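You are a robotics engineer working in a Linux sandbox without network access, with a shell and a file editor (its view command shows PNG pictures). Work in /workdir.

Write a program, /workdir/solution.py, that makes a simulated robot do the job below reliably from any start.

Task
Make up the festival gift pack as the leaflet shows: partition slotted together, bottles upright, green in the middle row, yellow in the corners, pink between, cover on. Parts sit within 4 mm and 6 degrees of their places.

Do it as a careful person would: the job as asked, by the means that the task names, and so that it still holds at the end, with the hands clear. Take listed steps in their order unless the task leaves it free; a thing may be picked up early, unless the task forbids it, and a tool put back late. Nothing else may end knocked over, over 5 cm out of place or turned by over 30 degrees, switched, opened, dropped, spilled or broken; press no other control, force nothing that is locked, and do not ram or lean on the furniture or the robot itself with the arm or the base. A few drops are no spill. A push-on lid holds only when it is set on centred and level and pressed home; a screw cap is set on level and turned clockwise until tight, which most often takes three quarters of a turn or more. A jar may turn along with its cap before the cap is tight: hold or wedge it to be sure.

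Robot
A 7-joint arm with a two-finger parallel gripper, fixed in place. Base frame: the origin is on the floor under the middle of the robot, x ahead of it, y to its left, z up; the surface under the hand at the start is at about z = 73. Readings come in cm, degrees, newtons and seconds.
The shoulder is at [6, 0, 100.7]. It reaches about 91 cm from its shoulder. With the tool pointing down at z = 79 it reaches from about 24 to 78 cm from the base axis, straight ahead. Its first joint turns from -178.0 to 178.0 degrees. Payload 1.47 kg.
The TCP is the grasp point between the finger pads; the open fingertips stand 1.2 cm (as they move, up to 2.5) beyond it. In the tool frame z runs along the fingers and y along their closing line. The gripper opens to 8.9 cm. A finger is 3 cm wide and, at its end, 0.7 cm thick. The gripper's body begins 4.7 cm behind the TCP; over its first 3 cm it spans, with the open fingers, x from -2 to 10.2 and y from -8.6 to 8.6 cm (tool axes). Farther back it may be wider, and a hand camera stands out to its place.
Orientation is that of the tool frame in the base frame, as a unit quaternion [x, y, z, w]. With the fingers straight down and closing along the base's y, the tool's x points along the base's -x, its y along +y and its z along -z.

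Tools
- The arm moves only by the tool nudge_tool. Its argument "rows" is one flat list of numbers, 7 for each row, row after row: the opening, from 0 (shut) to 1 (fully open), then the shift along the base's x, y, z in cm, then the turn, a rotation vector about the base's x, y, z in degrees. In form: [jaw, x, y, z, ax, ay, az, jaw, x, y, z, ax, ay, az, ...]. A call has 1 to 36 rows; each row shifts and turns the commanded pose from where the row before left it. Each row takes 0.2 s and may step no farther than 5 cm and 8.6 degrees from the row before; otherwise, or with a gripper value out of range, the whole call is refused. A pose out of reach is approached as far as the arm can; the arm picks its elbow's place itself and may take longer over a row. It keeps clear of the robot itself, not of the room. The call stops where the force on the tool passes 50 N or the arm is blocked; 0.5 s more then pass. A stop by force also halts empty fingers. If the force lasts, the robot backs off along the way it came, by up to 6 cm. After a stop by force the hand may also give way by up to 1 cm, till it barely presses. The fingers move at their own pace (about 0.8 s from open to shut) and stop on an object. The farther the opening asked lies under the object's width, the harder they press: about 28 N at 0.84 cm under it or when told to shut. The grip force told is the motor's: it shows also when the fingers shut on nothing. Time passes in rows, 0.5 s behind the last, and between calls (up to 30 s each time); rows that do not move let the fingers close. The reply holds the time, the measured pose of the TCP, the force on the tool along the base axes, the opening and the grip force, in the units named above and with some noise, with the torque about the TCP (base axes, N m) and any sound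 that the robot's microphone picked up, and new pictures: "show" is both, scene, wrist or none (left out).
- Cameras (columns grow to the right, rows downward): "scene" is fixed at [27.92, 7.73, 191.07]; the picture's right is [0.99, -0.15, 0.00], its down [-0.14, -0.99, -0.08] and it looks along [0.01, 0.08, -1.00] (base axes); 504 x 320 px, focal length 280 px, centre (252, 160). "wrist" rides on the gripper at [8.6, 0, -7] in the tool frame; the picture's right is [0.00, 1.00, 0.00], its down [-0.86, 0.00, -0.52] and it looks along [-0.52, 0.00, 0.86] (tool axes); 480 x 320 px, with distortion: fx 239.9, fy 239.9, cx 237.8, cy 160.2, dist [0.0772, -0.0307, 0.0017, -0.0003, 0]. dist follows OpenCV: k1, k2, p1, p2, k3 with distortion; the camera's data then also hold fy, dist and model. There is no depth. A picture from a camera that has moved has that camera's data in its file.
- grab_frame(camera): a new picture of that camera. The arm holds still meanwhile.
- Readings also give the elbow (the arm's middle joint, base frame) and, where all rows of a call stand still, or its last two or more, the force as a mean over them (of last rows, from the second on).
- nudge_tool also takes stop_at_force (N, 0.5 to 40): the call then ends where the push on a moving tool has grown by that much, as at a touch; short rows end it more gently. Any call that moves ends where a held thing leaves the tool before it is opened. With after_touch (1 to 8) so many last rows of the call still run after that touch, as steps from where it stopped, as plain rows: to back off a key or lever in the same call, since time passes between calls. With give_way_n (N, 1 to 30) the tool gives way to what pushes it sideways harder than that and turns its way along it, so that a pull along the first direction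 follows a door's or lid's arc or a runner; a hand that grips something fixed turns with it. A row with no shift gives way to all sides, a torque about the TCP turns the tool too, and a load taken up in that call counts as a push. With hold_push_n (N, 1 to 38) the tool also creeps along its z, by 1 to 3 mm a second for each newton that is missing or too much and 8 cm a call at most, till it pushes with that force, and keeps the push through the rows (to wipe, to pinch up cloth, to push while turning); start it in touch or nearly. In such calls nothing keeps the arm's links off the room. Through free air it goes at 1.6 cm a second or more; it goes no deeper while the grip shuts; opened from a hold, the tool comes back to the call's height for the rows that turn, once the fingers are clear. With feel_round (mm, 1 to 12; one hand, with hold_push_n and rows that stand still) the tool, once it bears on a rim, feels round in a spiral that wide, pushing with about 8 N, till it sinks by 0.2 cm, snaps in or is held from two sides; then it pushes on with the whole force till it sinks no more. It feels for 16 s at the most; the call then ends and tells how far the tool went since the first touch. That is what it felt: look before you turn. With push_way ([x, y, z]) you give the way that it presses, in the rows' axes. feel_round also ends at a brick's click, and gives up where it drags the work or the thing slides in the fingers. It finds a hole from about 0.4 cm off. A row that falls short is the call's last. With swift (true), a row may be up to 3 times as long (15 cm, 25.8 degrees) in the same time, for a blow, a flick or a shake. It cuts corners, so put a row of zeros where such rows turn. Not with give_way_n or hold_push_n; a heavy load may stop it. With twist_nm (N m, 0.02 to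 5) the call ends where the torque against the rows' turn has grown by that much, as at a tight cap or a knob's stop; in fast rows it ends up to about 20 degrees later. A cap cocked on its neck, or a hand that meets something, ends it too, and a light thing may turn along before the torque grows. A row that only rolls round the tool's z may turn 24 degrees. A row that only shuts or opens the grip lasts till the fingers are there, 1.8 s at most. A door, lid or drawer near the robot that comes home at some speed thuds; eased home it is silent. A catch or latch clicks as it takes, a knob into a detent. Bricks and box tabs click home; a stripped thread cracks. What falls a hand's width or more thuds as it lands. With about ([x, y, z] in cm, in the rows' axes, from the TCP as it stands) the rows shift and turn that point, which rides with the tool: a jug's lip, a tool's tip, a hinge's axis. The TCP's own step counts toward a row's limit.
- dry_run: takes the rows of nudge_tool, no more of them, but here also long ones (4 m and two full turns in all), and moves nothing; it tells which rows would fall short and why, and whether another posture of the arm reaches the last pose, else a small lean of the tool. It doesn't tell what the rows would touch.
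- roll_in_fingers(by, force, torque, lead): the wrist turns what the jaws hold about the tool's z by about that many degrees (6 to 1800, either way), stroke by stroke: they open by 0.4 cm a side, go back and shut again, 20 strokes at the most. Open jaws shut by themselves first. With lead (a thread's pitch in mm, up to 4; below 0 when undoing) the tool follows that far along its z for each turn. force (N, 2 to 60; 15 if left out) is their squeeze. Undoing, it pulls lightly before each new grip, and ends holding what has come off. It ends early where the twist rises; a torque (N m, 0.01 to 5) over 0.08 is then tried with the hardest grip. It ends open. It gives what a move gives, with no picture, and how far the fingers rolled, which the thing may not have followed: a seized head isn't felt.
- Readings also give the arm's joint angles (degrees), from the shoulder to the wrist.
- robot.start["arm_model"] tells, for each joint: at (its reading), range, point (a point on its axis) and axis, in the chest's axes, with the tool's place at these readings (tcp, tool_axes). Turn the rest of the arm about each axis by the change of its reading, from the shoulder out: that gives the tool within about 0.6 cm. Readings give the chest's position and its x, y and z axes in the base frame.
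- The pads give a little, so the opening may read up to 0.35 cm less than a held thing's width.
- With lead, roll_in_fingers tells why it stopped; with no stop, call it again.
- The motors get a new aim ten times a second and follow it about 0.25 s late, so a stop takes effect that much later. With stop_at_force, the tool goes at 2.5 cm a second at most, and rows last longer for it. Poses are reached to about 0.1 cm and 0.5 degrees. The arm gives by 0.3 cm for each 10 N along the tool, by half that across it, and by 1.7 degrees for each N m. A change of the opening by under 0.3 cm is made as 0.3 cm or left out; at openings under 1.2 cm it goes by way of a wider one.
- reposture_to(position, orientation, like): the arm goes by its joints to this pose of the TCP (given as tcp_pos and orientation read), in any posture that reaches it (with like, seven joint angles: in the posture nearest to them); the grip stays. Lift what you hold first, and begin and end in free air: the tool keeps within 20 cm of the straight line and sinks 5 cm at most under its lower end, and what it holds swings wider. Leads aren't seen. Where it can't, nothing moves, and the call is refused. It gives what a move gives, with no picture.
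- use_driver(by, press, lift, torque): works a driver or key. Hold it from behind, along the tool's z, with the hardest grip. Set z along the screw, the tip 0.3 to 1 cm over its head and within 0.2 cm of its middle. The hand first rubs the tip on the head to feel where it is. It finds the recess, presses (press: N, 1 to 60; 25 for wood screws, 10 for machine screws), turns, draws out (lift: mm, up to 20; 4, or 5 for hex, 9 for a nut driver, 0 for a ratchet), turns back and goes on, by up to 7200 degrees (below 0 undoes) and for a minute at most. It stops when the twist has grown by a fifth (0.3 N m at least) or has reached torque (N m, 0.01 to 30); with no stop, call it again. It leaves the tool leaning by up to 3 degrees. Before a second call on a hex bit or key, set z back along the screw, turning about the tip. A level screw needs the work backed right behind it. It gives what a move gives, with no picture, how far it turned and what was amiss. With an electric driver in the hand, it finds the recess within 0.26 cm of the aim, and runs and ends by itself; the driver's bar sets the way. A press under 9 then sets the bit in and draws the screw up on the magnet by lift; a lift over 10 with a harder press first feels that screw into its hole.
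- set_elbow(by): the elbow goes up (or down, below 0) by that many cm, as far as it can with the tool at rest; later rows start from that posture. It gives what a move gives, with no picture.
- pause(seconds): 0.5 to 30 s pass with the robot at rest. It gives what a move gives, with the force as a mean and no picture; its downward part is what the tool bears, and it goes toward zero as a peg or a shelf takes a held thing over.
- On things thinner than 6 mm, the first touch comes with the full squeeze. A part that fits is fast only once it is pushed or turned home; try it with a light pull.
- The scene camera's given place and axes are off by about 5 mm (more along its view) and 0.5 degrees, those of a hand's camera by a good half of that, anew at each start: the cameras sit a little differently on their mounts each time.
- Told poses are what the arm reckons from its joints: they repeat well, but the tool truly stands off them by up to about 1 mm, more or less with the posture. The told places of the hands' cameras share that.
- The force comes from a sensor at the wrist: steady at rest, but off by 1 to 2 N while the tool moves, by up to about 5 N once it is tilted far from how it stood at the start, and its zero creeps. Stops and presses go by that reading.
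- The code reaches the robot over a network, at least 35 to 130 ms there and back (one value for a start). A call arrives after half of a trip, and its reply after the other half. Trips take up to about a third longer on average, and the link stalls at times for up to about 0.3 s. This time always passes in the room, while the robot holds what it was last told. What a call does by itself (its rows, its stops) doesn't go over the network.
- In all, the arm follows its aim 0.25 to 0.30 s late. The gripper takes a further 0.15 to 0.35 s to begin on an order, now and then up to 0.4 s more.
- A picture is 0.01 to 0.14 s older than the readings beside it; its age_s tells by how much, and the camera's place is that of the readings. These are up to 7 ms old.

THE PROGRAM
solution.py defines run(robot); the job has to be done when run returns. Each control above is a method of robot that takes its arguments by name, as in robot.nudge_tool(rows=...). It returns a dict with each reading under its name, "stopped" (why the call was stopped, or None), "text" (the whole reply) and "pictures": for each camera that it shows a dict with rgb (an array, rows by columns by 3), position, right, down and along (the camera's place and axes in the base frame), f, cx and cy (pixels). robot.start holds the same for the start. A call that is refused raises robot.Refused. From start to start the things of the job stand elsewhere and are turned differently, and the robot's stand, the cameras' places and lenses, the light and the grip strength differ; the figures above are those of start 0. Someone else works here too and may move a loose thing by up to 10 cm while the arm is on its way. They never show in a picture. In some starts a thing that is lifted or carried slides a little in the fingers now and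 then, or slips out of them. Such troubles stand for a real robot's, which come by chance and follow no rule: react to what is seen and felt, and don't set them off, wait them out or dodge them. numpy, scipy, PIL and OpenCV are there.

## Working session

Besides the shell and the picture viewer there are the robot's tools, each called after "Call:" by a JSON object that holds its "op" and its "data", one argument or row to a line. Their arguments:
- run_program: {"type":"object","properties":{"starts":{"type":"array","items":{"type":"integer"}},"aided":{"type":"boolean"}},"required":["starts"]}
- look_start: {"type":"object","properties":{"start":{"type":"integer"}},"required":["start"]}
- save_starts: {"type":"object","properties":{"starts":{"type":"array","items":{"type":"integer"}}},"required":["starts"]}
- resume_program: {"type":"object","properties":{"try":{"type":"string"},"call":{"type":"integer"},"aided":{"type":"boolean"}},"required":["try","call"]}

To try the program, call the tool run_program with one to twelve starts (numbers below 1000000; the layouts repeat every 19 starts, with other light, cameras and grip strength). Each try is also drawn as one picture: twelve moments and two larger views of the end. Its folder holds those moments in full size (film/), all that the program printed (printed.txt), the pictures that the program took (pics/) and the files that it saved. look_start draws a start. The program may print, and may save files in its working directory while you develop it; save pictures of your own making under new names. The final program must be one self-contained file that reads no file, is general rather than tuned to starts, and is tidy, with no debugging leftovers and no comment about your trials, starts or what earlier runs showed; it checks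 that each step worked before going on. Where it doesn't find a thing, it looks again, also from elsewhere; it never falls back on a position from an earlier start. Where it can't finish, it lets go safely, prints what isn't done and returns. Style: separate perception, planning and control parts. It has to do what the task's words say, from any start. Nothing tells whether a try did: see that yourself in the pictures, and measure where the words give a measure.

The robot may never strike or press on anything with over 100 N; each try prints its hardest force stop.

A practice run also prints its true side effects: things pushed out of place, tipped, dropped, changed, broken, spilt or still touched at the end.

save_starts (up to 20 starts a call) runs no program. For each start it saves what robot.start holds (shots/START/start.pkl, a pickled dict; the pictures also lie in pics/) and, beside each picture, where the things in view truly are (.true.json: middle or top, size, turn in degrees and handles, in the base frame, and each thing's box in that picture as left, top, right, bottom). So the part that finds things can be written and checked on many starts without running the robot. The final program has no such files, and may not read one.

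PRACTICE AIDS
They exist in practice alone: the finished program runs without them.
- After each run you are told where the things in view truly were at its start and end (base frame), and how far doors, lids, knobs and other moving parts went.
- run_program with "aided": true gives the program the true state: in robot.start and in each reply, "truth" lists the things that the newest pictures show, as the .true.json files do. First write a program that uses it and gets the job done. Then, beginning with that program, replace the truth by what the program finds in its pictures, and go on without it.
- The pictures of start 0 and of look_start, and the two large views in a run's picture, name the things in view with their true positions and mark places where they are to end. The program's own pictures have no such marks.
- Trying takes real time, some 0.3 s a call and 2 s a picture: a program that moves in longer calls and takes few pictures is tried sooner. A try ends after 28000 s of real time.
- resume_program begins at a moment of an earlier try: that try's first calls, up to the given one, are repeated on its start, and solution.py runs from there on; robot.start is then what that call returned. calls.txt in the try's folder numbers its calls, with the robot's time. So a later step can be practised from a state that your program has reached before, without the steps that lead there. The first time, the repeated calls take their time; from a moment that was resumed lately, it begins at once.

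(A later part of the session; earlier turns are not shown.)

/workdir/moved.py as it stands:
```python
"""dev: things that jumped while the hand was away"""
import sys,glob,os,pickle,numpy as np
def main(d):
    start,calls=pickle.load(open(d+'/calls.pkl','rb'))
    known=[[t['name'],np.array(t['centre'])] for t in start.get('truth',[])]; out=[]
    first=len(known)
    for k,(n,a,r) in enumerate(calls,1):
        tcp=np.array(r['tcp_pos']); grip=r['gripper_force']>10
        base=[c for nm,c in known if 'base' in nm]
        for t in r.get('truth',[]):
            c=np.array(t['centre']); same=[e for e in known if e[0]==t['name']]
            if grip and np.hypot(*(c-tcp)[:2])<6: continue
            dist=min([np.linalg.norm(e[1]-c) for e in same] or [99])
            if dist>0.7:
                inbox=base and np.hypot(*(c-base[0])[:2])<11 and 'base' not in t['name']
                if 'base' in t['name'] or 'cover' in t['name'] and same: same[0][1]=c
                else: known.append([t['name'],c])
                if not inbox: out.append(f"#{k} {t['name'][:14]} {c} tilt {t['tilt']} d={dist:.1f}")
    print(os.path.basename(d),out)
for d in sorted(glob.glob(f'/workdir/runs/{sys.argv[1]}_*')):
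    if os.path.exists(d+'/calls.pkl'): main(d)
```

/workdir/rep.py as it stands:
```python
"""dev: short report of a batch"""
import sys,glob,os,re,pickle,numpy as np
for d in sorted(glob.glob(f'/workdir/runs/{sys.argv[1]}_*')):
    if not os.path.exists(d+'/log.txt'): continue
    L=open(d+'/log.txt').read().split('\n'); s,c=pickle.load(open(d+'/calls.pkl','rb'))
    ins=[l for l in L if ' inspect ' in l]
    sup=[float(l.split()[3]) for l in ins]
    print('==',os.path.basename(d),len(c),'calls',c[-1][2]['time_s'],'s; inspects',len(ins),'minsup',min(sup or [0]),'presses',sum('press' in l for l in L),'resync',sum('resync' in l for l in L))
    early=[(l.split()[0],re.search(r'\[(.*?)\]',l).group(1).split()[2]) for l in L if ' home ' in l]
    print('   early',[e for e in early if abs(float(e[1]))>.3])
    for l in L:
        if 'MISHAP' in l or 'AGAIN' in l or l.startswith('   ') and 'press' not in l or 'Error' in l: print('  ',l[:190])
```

Call:
{"op": "run_program", "data": {
  "starts": [1,2,5,7,10,12],
  "aided": true
}}

```text
start 1: the program ran to its end; ended at 1257 s after 454 calls; force stops 0; side effects: none; picture: runs/015_start1/film.png
truly, at the start (base frame, cm): gift pack base middle [30.6, 48.5, 76.0], turned -130.0 degrees; gift pack cover middle [13.9, 79.0, 79.5], turned -44.0 degrees; long partition strip middle [4.9, 69.5, 76.8], turned -44.0 degrees; long partition strip middle [6.5, 71.2, 76.8], turned -44.0 degrees; short partition strip middle [0.1, 64.5, 76.8], turned -44.0 degrees; short partition strip middle [1.7, 66.2, 76.8], turned -44.0 degrees; short partition strip middle [3.3, 67.9, 76.8], turned -44.0 degrees; mango sherbet bottle middle [45.9, 14.9, 80.0], turned 66.0 degrees; rose sherbet bottle middle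 [52.5, 8.5, 80.0], turned -124.0 degrees; rose sherbet bottle middle [56.8, 13.4, 80.0], turned 39.0 degrees; mango sherbet bottle middle [51.8, 19.7, 80.0], turned 48.0 degrees; khus sherbet bottle middle [40.9, 21.2, 80.0], turned 12.0 degrees; khus sherbet bottle middle [46.8, 25.9, 80.0], turned 57.0 degrees; khus sherbet bottle middle [52.8, 30.6, 80.0], turned 39.0 degrees; khus sherbet bottle middle [58.7, 35.4, 80.0], turned 21.0 degrees; mango sherbet bottle middle [57.8, 24.4, 80.0], turned 30.0 degrees
truly, at the end (base frame, cm): gift pack base middle [30.5, 48.5, 76.0], turned -130.0 degrees; gift pack cover middle [30.5, 48.4, 83.7], turned -130.0 degrees; long partition strip middle [28.6, 50.2, 76.8], turned -130.0 degrees; long partition strip middle [32.5, 46.7, 76.8], turned -130.0 degrees; short partition strip middle [30.6, 48.5, 76.8], turned -42.0 degrees; short partition strip middle [34.0, 52.5, 76.8], turned -42.0 degrees; short partition strip middle [27.2, 44.4, 76.8], turned -42.0 degrees; mango sherbet bottle middle [29.5, 39.0, 80.0], turned 104.0 degrees; rose sherbet bottle middle [32.9, 42.9, 80.0], turned -77.0 degrees; rose sherbet bottle middle [24.8, 49.8, 80.0], turned 93.0 degrees; mango sherbet bottle middle [21.5, 45.8, 80.0], turned 97.0 degrees; khus sherbet bottle middle [25.7, 42.3, 80.0], turned 43.0 degrees; khus sherbet bottle middle [28.9, 46.4, 80.0], turned 89.0 degrees; khus sherbet bottle middle [32.2, 50.3, 80.0], turned 70.0 degrees; khus sherbet bottle middle [35.5, 54.4, 80.0], turned 49.0 degrees; mango sherbet bottle middle [31.6, 57.9, 80.0], turned 72.0 degrees
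pink bottle: the part does not go into its place
yellow bottle: the part does not go into its place
The gift pack is made up.

start 2: the program ran to its end; ended at 865 s after 358 calls; force stops 0; side effects: none; picture: runs/015_start2/film.png
truly, at the start (base frame, cm): gift pack base middle [45.7, -1.2, 76.0], turned -86.0 degrees; gift pack cover middle [53.4, 32.1, 79.5], turned -89.0 degrees; long partition strip middle [40.3, 32.0, 76.8], turned -89.0 degrees; long partition strip middle [42.6, 32.0, 76.8], turned -89.0 degrees; short partition strip middle [33.4, 31.9, 76.8], turned -89.0 degrees; short partition strip middle [35.7, 31.9, 76.8], turned -89.0 degrees; short partition strip middle [38.0, 31.9, 76.8], turned -89.0 degrees; mango sherbet bottle middle [33.8, -33.6, 80.0], turned 39.0 degrees; rose sherbet bottle middle [33.9, -43.0, 80.0], turned -175.0 degrees; rose sherbet bottle middle [42.9, -39.9, 80.0], turned 12.0 degrees; mango sherbet bottle middle [41.3, -32.1, 80.0], turned 21.0 degrees; khus sherbet bottle middle [32.2, -25.8, 80.0], turned -15.0 degrees; khus sherbet bottle middle [39.6, -24.2, 80.0], turned 30.0 degrees; khus sherbet bottle middle [47.1, -22.7, 80.0], turned 12.0 degrees; khus sherbet bottle middle [54.5, -21.1, 80.0], turned -6.0 degrees; mango sherbet bottle middle [48.7, -30.5, 80.0], turned 3.0 degrees
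truly, at the end (base frame, cm): gift pack base middle [45.7, -1.2, 76.0], turned -86.0 degrees; gift pack cover middle [53.4, 32.1, 79.5], turned -89.0 degrees; long partition strip middle [48.3, -1.0, 76.8], turned 94.0 degrees; long partition strip middle [43.1, -1.4, 76.8], turned 94.0 degrees; short partition strip middle [45.7, -1.2, 76.8], turned -176.0 degrees; short partition strip middle [46.1, -6.6, 76.8], turned -176.0 degrees; short partition strip middle [45.3, 4.1, 76.8], turned -176.0 degrees; mango sherbet bottle middle [33.8, -33.6, 80.0], turned 39.0 degrees; rose sherbet bottle middle [40.6, -4.3, 80.0], turned -125.0 degrees; rose sherbet bottle middle [51.2, -3.6, 80.0], turned 56.0 degrees; mango sherbet bottle middle [39.8, 6.4, 80.0], turned 73.0 degrees; khus sherbet bottle middle [46.3, -9.1, 80.0], turned 16.0 degrees; khus sherbet bottle middle [45.1, 6.9, 80.0], turned 74.0 degrees; khus sherbet bottle middle [45.5, 1.4, 80.0], turned 43.0 degrees; khus sherbet bottle middle [45.9, -3.8, 80.0], turned 12.0 degrees; mango sherbet bottle middle [50.4, 7.1, 80.0], turned 48.0 degrees
yellow bottle: the bottle is no longer where it was
yellow bottle: the bottle is no longer where it was
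yellow bottle: the bottle is no longer where it was
yellow bottle: the bottle is no longer where it was
yellow bottle: the bottle is no longer where it was
yellow bottle: the bottle is no longer where it was
Stopped: the yellow bottle could not be put in its place.
Not put in place: yellow bottle, cover

start 5: the program ran to its end; ended at 314 s after 129 calls; force stops 0; side effects: none; picture: runs/015_start5/film.png
truly, at the start (base frame, cm): gift pack base middle [43.1, 45.7, 76.0], turned -143.0 degrees; gift pack cover middle [23.2, 69.7, 79.5], turned -44.0 degrees; long partition strip middle [14.1, 60.4, 76.8], turned -44.0 degrees; long partition strip middle [15.7, 62.0, 76.8], turned -44.0 degrees; short partition strip middle [9.2, 55.5, 76.8], turned -44.0 degrees; short partition strip middle [10.9, 57.1, 76.8], turned -44.0 degrees; short partition strip middle [12.5, 58.7, 76.8], turned -44.0 degrees; mango sherbet bottle middle [53.0, 16.7, 80.0], turned 76.0 degrees; rose sherbet bottle middle [58.4, 9.9, 80.0], turned 126.0 degrees; rose sherbet bottle middle [64.0, 17.1, 80.0], turned 49.0 degrees; mango sherbet bottle middle [58.0, 22.4, 80.0], turned 58.0 degrees; khus sherbet bottle middle [47.0, 22.0, 80.0], turned 22.0 degrees; khus sherbet bottle middle [52.0, 27.7, 80.0], turned 67.0 degrees; khus sherbet bottle middle [57.0, 33.4, 80.0], turned 49.0 degrees; khus sherbet bottle middle [62.0, 39.1, 80.0], turned 31.0 degrees; mango sherbet bottle middle [63.0, 28.1, 80.0], turned 40.0 degrees
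truly, at the end (base frame, cm): gift pack base middle [43.1, 45.7, 76.0], turned -143.0 degrees; gift pack cover middle [23.3, 69.8, 79.5], turned -44.0 degrees; long partition strip middle [41.6, 47.8, 76.8], turned -143.0 degrees; long partition strip middle [44.7, 43.5, 76.8], turned -143.0 degrees; short partition strip middle [43.2, 45.7, 76.8], turned -53.0 degrees; short partition strip middle [6.7, 53.0, 74.4], turned -44.0 degrees; short partition strip middle [47.4, 48.8, 76.8], turned -54.0 degrees; mango sherbet bottle middle [53.0, 16.7, 80.0], turned 76.0 degrees; rose sherbet bottle middle [58.4, 9.9, 80.0], turned 126.0 degrees; rose sherbet bottle middle [64.0, 17.1, 80.0], turned 49.0 degrees; mango sherbet bottle middle [58.0, 22.4, 80.0], turned 58.0 degrees; khus sherbet bottle middle [47.0, 22.0, 80.0], turned 22.0 degrees; khus sherbet bottle middle [52.0, 27.7, 80.0], turned 67.0 degrees; khus sherbet bottle middle [57.0, 33.4, 80.0], turned 49.0 degrees; khus sherbet bottle middle [62.0, 39.1, 80.0], turned 31.0 degrees; mango sherbet bottle middle [63.0, 28.1, 80.0], turned 40.0 degrees
short strip: the part slipped out of the fingers
short strip: the part slipped out of the fingers
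Stopped: no short strip could be found.
Not put in place: short strip, green bottle, green bottle, green bottle, green bottle, pink bottle, pink bottle, pink bottle, pink bottle, yellow bottle, yellow bottle, yellow bottle, yellow bottle, cover

start 7: the program ran to its end; ended at 798 s after 301 calls; force stops 0; side effects: none; picture: runs/015_start7/film.png
truly, at the start (base frame, cm): gift pack base middle [40.9, 34.5, 76.0], turned -134.0 degrees; gift pack cover middle [28.0, 64.9, 79.5], turned -63.0 degrees; long partition strip middle [16.3, 58.9, 76.8], turned -63.0 degrees; long partition strip middle [18.4, 60.0, 76.8], turned -63.0 degrees; short partition strip middle [10.2, 55.8, 76.8], turned -63.0 degrees; short partition strip middle [12.3, 56.8, 76.8], turned -63.0 degrees; short partition strip middle [14.3, 57.9, 76.8], turned -63.0 degrees; mango sherbet bottle middle [57.6, 4.7, 80.0], turned -44.0 degrees; rose sherbet bottle middle [63.5, 0.8, 80.0], turned 59.0 degrees; rose sherbet bottle middle [69.3, 5.8, 80.0], turned 41.0 degrees; mango sherbet bottle middle [64.0, 11.9, 80.0], turned 50.0 degrees; khus sherbet bottle middle [53.0, 12.9, 80.0], turned 14.0 degrees; khus sherbet bottle middle [58.7, 17.9, 80.0], turned 59.0 degrees; khus sherbet bottle middle [64.5, 22.9, 80.0], turned 41.0 degrees; khus sherbet bottle middle [70.2, 27.9, 80.0], turned 23.0 degrees; mango sherbet bottle middle [69.7, 16.9, 80.0], turned 32.0 degrees
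truly, at the end (base frame, cm): gift pack base middle [40.7, 34.7, 76.0], turned -134.0 degrees; gift pack cover middle [40.7, 34.8, 83.7], turned -134.0 degrees; long partition strip middle [38.8, 36.6, 76.8], turned -134.0 degrees; long partition strip middle [42.7, 33.0, 76.8], turned -134.0 degrees; short partition strip middle [40.8, 34.8, 76.8], turned 137.0 degrees; short partition strip middle [44.4, 38.6, 76.8], turned 136.0 degrees; short partition strip middle [37.1, 31.0, 76.8], turned 137.0 degrees; mango sherbet bottle middle [39.2, 25.3, 80.0], turned -10.0 degrees; rose sherbet bottle middle [38.6, 40.4, 80.0], turned 109.0 degrees; rose sherbet bottle middle [35.1, 36.4, 80.0], turned 89.0 degrees; mango sherbet bottle middle [31.4, 32.7, 80.0], turned 91.0 degrees; khus sherbet bottle middle [42.6, 36.7, 80.0], turned 44.0 degrees; khus sherbet bottle middle [38.9, 32.8, 80.0], turned 86.0 degrees; khus sherbet bottle middle [35.2, 29.1, 80.0], turned 65.0 degrees; khus sherbet bottle middle [46.2, 40.5, 80.0], turned 46.0 degrees; mango sherbet bottle middle [42.4, 44.1, 80.0], turned 68.0 degrees
The gift pack is made up.

start 10: the program ran to its end; ended at 306 s after 122 calls; force stops 0; side effects: none; picture: runs/015_start10/film.png
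truly, at the start (base frame, cm): gift pack base middle [32.2, 34.4, 76.0], turned -51.0 degrees; gift pack cover middle [15.1, 64.0, 79.5], turned -42.0 degrees; long partition strip middle [6.4, 54.2, 76.8], turned -42.0 degrees; long partition strip middle [7.9, 55.9, 76.8], turned -42.0 degrees; short partition strip middle [1.8, 49.1, 76.8], turned -42.0 degrees; short partition strip middle [3.3, 50.8, 76.8], turned -42.0 degrees; short partition strip middle [4.8, 52.5, 76.8], turned -42.0 degrees; mango sherbet bottle middle [44.7, 3.4, 80.0], turned 157.0 degrees; rose sherbet bottle middle [51.3, -0.2, 80.0], turned 65.0 degrees; rose sherbet bottle middle [56.5, 5.3, 80.0], turned 47.0 degrees; mango sherbet bottle middle [50.6, 10.8, 80.0], turned 56.0 degrees; khus sherbet bottle middle [38.3, 10.7, 80.0], turned 43.0 degrees; khus sherbet bottle middle [44.8, 16.3, 80.0], turned 65.0 degrees; khus sherbet bottle middle [50.0, 21.8, 80.0], turned 47.0 degrees; khus sherbet bottle middle [55.2, 27.3, 80.0], turned 29.0 degrees; mango sherbet bottle middle [55.8, 16.3, 80.0], turned 38.0 degrees
truly, at the end (base frame, cm): gift pack base middle [32.2, 34.4, 76.0], turned -51.0 degrees; gift pack cover middle [15.1, 64.0, 79.5], turned -42.0 degrees; long partition strip middle [34.2, 36.0, 76.8], turned -51.0 degrees; long partition strip middle [30.1, 32.7, 76.8], turned -51.0 degrees; short partition strip middle [32.1, 34.4, 76.8], turned -142.0 degrees; short partition strip middle [2.3, 43.7, 73.6], turned -64.0 degrees; short partition strip middle [35.5, 30.3, 76.8], turned -141.0 degrees; mango sherbet bottle middle [44.7, 3.4, 80.0], turned 157.0 degrees; rose sherbet bottle middle [51.3, -0.2, 80.0], turned 65.0 degrees; rose sherbet bottle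 middle [56.5, 5.3, 80.0], turned 47.0 degrees; mango sherbet bottle middle [50.6, 10.8, 80.0], turned 56.0 degrees; khus sherbet bottle middle [38.3, 10.7, 80.0], turned 43.0 degrees; khus sherbet bottle middle [44.8, 16.3, 80.0], turned 65.0 degrees; khus sherbet bottle middle [50.0, 21.8, 80.0], turned 47.0 degrees; khus sherbet bottle middle [55.2, 27.3, 80.0], turned 29.0 degrees; mango sherbet bottle middle [55.8, 16.3, 80.0], turned 38.0 degrees
short strip: the part slipped out of the fingers
short strip: the part slipped out of the fingers
Stopped: no short strip could be found.
Not put in place: short strip, green bottle, green bottle, green bottle, green bottle, pink bottle, pink bottle, pink bottle, pink bottle, yellow bottle, yellow bottle, yellow bottle, yellow bottle, cover

start 12: the program ran to its end; ended at 930 s after 348 calls; force stops 1, the hardest at 50 N; side effects: none; picture: runs/015_start12/film.png
truly, at the start (base frame, cm): gift pack base middle [35.6, 47.2, 76.0], turned -163.0 degrees; gift pack cover middle [21.2, 74.5, 79.5], turned -50.0 degrees; long partition strip middle [11.2, 66.1, 76.8], turned -50.0 degrees; long partition strip middle [13.0, 67.5, 76.8], turned -50.0 degrees; short partition strip middle [5.9, 61.6, 76.8], turned -50.0 degrees; short partition strip middle [7.7, 63.1, 76.8], turned -50.0 degrees; short partition strip middle [9.4, 64.6, 76.8], turned -50.0 degrees; mango sherbet bottle middle [45.9, 17.7, 80.0], turned 81.0 degrees; rose sherbet bottle middle [52.4, 10.6, 80.0], turned -129.0 degrees; rose sherbet bottle middle [58.4, 17.2, 80.0], turned 38.0 degrees; mango sherbet bottle middle [53.5, 23.5, 80.0], turned 47.0 degrees; khus sherbet bottle middle [42.6, 25.1, 80.0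], turned 11.0 degrees; khus sherbet bottle middle [48.6, 29.8, 80.0], turned 56.0 degrees; khus sherbet bottle middle [54.6, 34.5, 80.0], turned 38.0 degrees; khus sherbet bottle middle [60.6, 39.1, 80.0], turned 20.0 degrees; mango sherbet bottle middle [59.5, 28.2, 80.0], turned 29.0 degrees
truly, at the end (base frame, cm): gift pack base middle [35.6, 47.3, 76.0], turned -166.0 degrees; gift pack cover middle [35.6, 47.3, 83.7], turned 15.0 degrees; long partition strip middle [36.1, 44.7, 76.8], turned -166.0 degrees; short partition strip middle [35.5, 47.3, 76.8], turned -76.0 degrees; short partition strip middle [40.6, 48.6, 76.8], turned -76.0 degrees; short partition strip middle [30.4, 46.0, 76.8], turned -76.0 degrees; mango sherbet bottle middle [28.9, 40.4, 80.0], turned 112.0 degrees; rose sherbet bottle middle [33.9, 41.7, 80.0], turned -91.0 degrees; rose sherbet bottle middle [31.4, 51.9, 80.0], turned 88.0 degrees; mango sherbet bottle middle [26.3, 50.5, 80.0], turned 92.0 degrees; khus sherbet bottle middle [27.7, 45.4, 80.0], turned 41.0 degrees; khus sherbet bottle middle [33.0, 46.5, 80.0], turned 82.0 degrees; khus sherbet bottle middle [38.0, 48.1, 80.0], turned 60.0 degrees; khus sherbet bottle middle [43.2, 49.4, 80.0], turned 37.0 degrees; mango sherbet bottle middle [41.8, 54.4, 80.0], turned 60.0 degrees; rose sherbet bottle middle [36.6, 52.8, 80.0], turned 62.0 degrees
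cover: the arm was stopped: stopped in row 1: the force on the tool passed its limit at 50 N (the readings are from after the stop); the commanded pose is now the measured one
The gift pack is made up.
```

```bash
cd /workdir; python rep.py 015; python moved.py 015
```

```text
== 015_start1 454 calls 1257.0 s; inspects 18 minsup 0.8 presses 0 resync 2
   early []
   #129 AGAIN
   #164 AGAIN
   #169 AGAIN
   #174 AGAIN
   #209 AGAIN
   #214 AGAIN
   #219 AGAIN
   #224 AGAIN
   #229 AGAIN
   #234 AGAIN
   #235 MISHAP the part does not go into its place
   #292 AGAIN
   #327 AGAIN
   #332 AGAIN
   #337 AGAIN
   #342 AGAIN
   #347 AGAIN
   #352 AGAIN
   #353 MISHAP the part does not go into its place
   #409 AGAIN
   #414 AGAIN
   #419 AGAIN
   #424 AGAIN
   #429 AGAIN
== 015_start10 122 calls 305.7 s; inspects 8 minsup 0.05 presses 0 resync 0
   early []
      #73 t=186.5 [3.21, 50.84, 86.99] gap 0.0 stop=stopped in row 6: the held thing left the tool; the commande []
   #73 MISHAP the part slipped out of the fingers
      #88 t=217.6 [3.64, 45.15, 94.93] gap 0.0 stop=stopped in row 14: the held thing left the tool; the command ['heard: thud']
   #88 MISHAP the part slipped out of the fingers
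== 015_start12 348 calls 930.0 s; inspects 19 minsup 0.85 presses 0 resync 3
   early []
   #160 AGAIN
   #165 AGAIN
   #170 AGAIN
   #175 AGAIN
   #210 AGAIN
   #215 AGAIN
   #220 AGAIN
   #285 AGAIN
   #290 AGAIN
      #341 t=915.9 [36.21, 46.55, 90.5] gap 4.77 stop=stopped in row 1: the force on the tool passed its limit at  ['stops so far: 1, the hardest at 50 N']
   #341 MISHAP the arm was stopped: stopped in row 1: the force on the tool passed its limit at 50 N (the readings are from after the stop); the commanded pose is now the measured one
      #342 t=917.6 [36.21, 46.52, 98.16] gap 6.02 stop= ['stops so far: 1, the hardest at 50 N']
      #343 t=920.2 [30.04, 45.65, 100.93] gap 6.02 stop= ['stops so far: 1, the hardest at 50 N']
      #344 t=921.9 [30.14, 45.65, 100.95] gap 8.9 stop= ['stops so far: 1, the hardest at 50 N']
      #345 t=923.8 [32.58, 36.44, 100.93] gap 8.9 stop= ['stops so far: 1, the hardest at 50 N']
      #346 t=925.9 [34.76, 47.27, 104.94] gap 8.9 stop= ['stops so far: 1, the hardest at 50 N']
      #347 t=928.0 [34.71, 47.38, 104.92] gap 8.9 stop= ['stops so far: 1, the hardest at 50 N']
      #348 t=930.0 [28.03, 35.06, 104.96] gap 8.9 stop= ['stops so far: 1, the hardest at 50 N']
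== 015_start2 358 calls 865.0 s; inspects 16 minsup 0.77 presses 4 resync 0
   early []
   #281 MISHAP the bottle is no longer where it was
   #295 MISHAP the bottle is no longer where it was
   #309 MISHAP the bottle is no longer where it was
   #323 MISHAP the bottle is no longer where it was
   #337 MISHAP the bottle is no longer where it was
   #351 MISHAP the bottle is no longer where it was
== 015_start5 129 calls 313.5 s; inspects 8 minsup 0.05 presses 3 resync 0
   early []
      #78 t=192.0 [10.83, 57.16, 87.89] gap 0.0 stop=stopped in row 7: the held thing left the tool; the commande []
   #78 MISHAP the part slipped out of the fingers
      #93 t=221.1 [12.4, 58.86, 87.46] gap 0.0 stop=stopped in row 6: the held thing left the tool; the commande []
   #93 MISHAP the part slipped out of the fingers
== 015_start7 301 calls 797.6 s; inspects 18 minsup 0.81 presses 1 resync 2
   early []
015_start1 []
015_start10 ['#90 short partitio [ 2.3 43.7 73.6] tilt 83 d=6.3']
015_start12 []
015_start2 ['#7 rose sherbet b [ 50.4 -39.8  80. ] tilt 0 d=7.5']
015_start5 ['#80 short partitio [ 6.7 53.  74.4] tilt 115 d=4.3']
015_start7 []
```

```bash
cd /workdir && ls && wc -l src/*.py && cat build.sh && cat src/a_head.py
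```

```text
L.py
build.sh
crop.py
dbg.py
e1.py
e2.py
e3.py
e4.py
final.py
g1.py
g2.py
g3.py
mont.py
moved.py
moves.py
per.py
pics
rep.py
runs
sheet.py
shots
show.py
solution.py
src
src_v1
start0
t0.py
t1.py
t2.py
t20.py
t21.py
t22.py
t23.py
t24.py
t25.py
t26.py
t27.py
t28.py
t29.py
t3.py
t4.py
t5.py
t6.py
t7.py
t8.py
t9.py
v
x0.npy
x1.npy
xlib.py
  121 src/a_head.py
  532 src/b_see.py
  265 src/c_plan.py
  498 src/d_ctl.py
   37 src/z_dev.py
 1453 total
#!/bin/bash
# dev build: solution.py with logging.  "./build.sh final": the clean program.
cd /workdir; cat src/a_head.py src/b_see.py src/c_plan.py src/d_ctl.py > /tmp/all.py
grep -v '^ *note(' /tmp/all.py > final.py
(cat /tmp/all.py; printf '\n\ndef note(*words):\n    pass\n') > per.py
if [ "$1" = final ]; then cp final.py solution.py; else cat /tmp/all.py src/z_dev.py > solution.py; fi
python -c "import solution, final, per"
"""Makes up the festival gift pack: partition, twelve bottles, cover.

Lengths are in cm, angles in degrees, forces in N. A pose is a 4 x 4 matrix in
the base frame. A part's own frame sits in the middle of its top face, with x
along its length and z up.
"""
import contextlib
import math
from dataclasses import dataclass

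import cv2
import numpy as np
from scipy.ndimage import gaussian_filter1d, map_coordinates
from scipy.optimize import least_squares
from scipy.spatial.transform import Rotation

# =============================================================================
# The parts and the hand
# =============================================================================
TABLE_Z = 73.0                  # first guess; the base gives the true height
BOARD = 0.8                     # thickness of the boards that the parts wait on

BASE_HEIGHT = 6.0               # the base's frame is level with its gold lip
BASE_DEPTH = 5.2
LIP_HALF = (10.45, 7.8)
LIP_SECTION = np.array([[0, 0], [0, -1.0], [0.3, 0], [0.6, -0.45], [0.6, -1.0]])
LEDGE_DEPTH = 1.0               # the cover stands on the ledge round the lip
PITCH = 5.3                     # from cell to cell

STRIP_HEIGHT = 6.0
STRIP_THICKNESS = 0.3
STRIP_SPACING = 2.3             # in the rack
STRIP_TOPS = {                  # the stretches of each strip's upper edge
    'long': [(-10.25, -5.8), (-4.8, -0.5), (0.5, 4.8), (5.8, 10.25)],
    'short': [(-7.55, 7.55)],
}

BOTTLE_COUNT = 12
BOTTLE_HEIGHT = 12.4
CAP_RADIUS = 1.41               # at the rim of its top
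CAP_ROUNDING = 0.1              # how far that rim lies under the top
BOTTLE_PROFILE = ([0, 1.8, 2.2, 5.0, BOTTLE_HEIGHT], [1.5, 1.5, 1.3, 2.25, 2.25])
COLOURS = ('green', 'pink', 'yellow')

COVER_HEIGHT = 9.0
COVER_HALF = (11.45, 8.8)
RIBBON_HALF_WIDTH = 1.1
KNOB_RADIUS = 1.85

FULL_GAP = 8.88
FINGER_HALF_WIDTH = 1.5
FINGERTIP = 2.45                # how far nearly shut fingers reach beyond the TCP


# =============================================================================
# Geometry
# =============================================================================
def frame(position=(0, 0, 0), yaw=0.0, turn=None):
    """The pose at a position, turned by yaw about z or by a Rotation."""
    pose = np.eye(4)
    if turn is None:
        turn = Rotation.from_euler('z', yaw, degrees=True)
    pose[:3, :3] = turn.as_matrix()
    pose[:3, 3] = position
    return pose


def small_move(six):
    """The pose for a shift and a rotation vector."""
    return frame(six[:3], turn=Rotation.from_rotvec(six[3:], degrees=True))


def shifted(pose, shift):
    """The pose moved along the base's axes."""
    return frame(shift) @ pose


def raised(pose, height):
    return shifted(pose, (0, 0, height))


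def inverse(pose):
    return np.linalg.inv(pose)


def transform(pose, points):
    return np.asarray(points, float) @ pose[:3, :3].T + pose[:3, 3]


def rotation_of(pose):
    return Rotation.from_matrix(pose[:3, :3])


def yaw_of(pose):
    """The yaw, taken from the y axis so that a lean about y doesn't change it."""
    return math.degrees(math.atan2(-pose[0, 1], pose[1, 1]))


def tilt_of(pose):
    return math.degrees(math.acos(min(1.0, abs(pose[2, 2]))))


def wrap(angle, period=360.0):
    return (angle + period / 2) % period - period / 2


def unit(angle):
    """The level unit vector at an angle from x."""
    return np.array([math.cos(math.radians(angle)), math.sin(math.radians(angle)), 0.0])


def nearest_way_round(pose, yaw):
    """The pose of a part whose two ends are alike, named so that its yaw is nearest to the one given."""
    return pose @ frame(yaw=180 * round(wrap(yaw - yaw_of(pose)) / 180))


def apart(a, b):
    """The level distance between two poses."""
    return float(np.linalg.norm(a[:2, 3] - b[:2, 3]))
```

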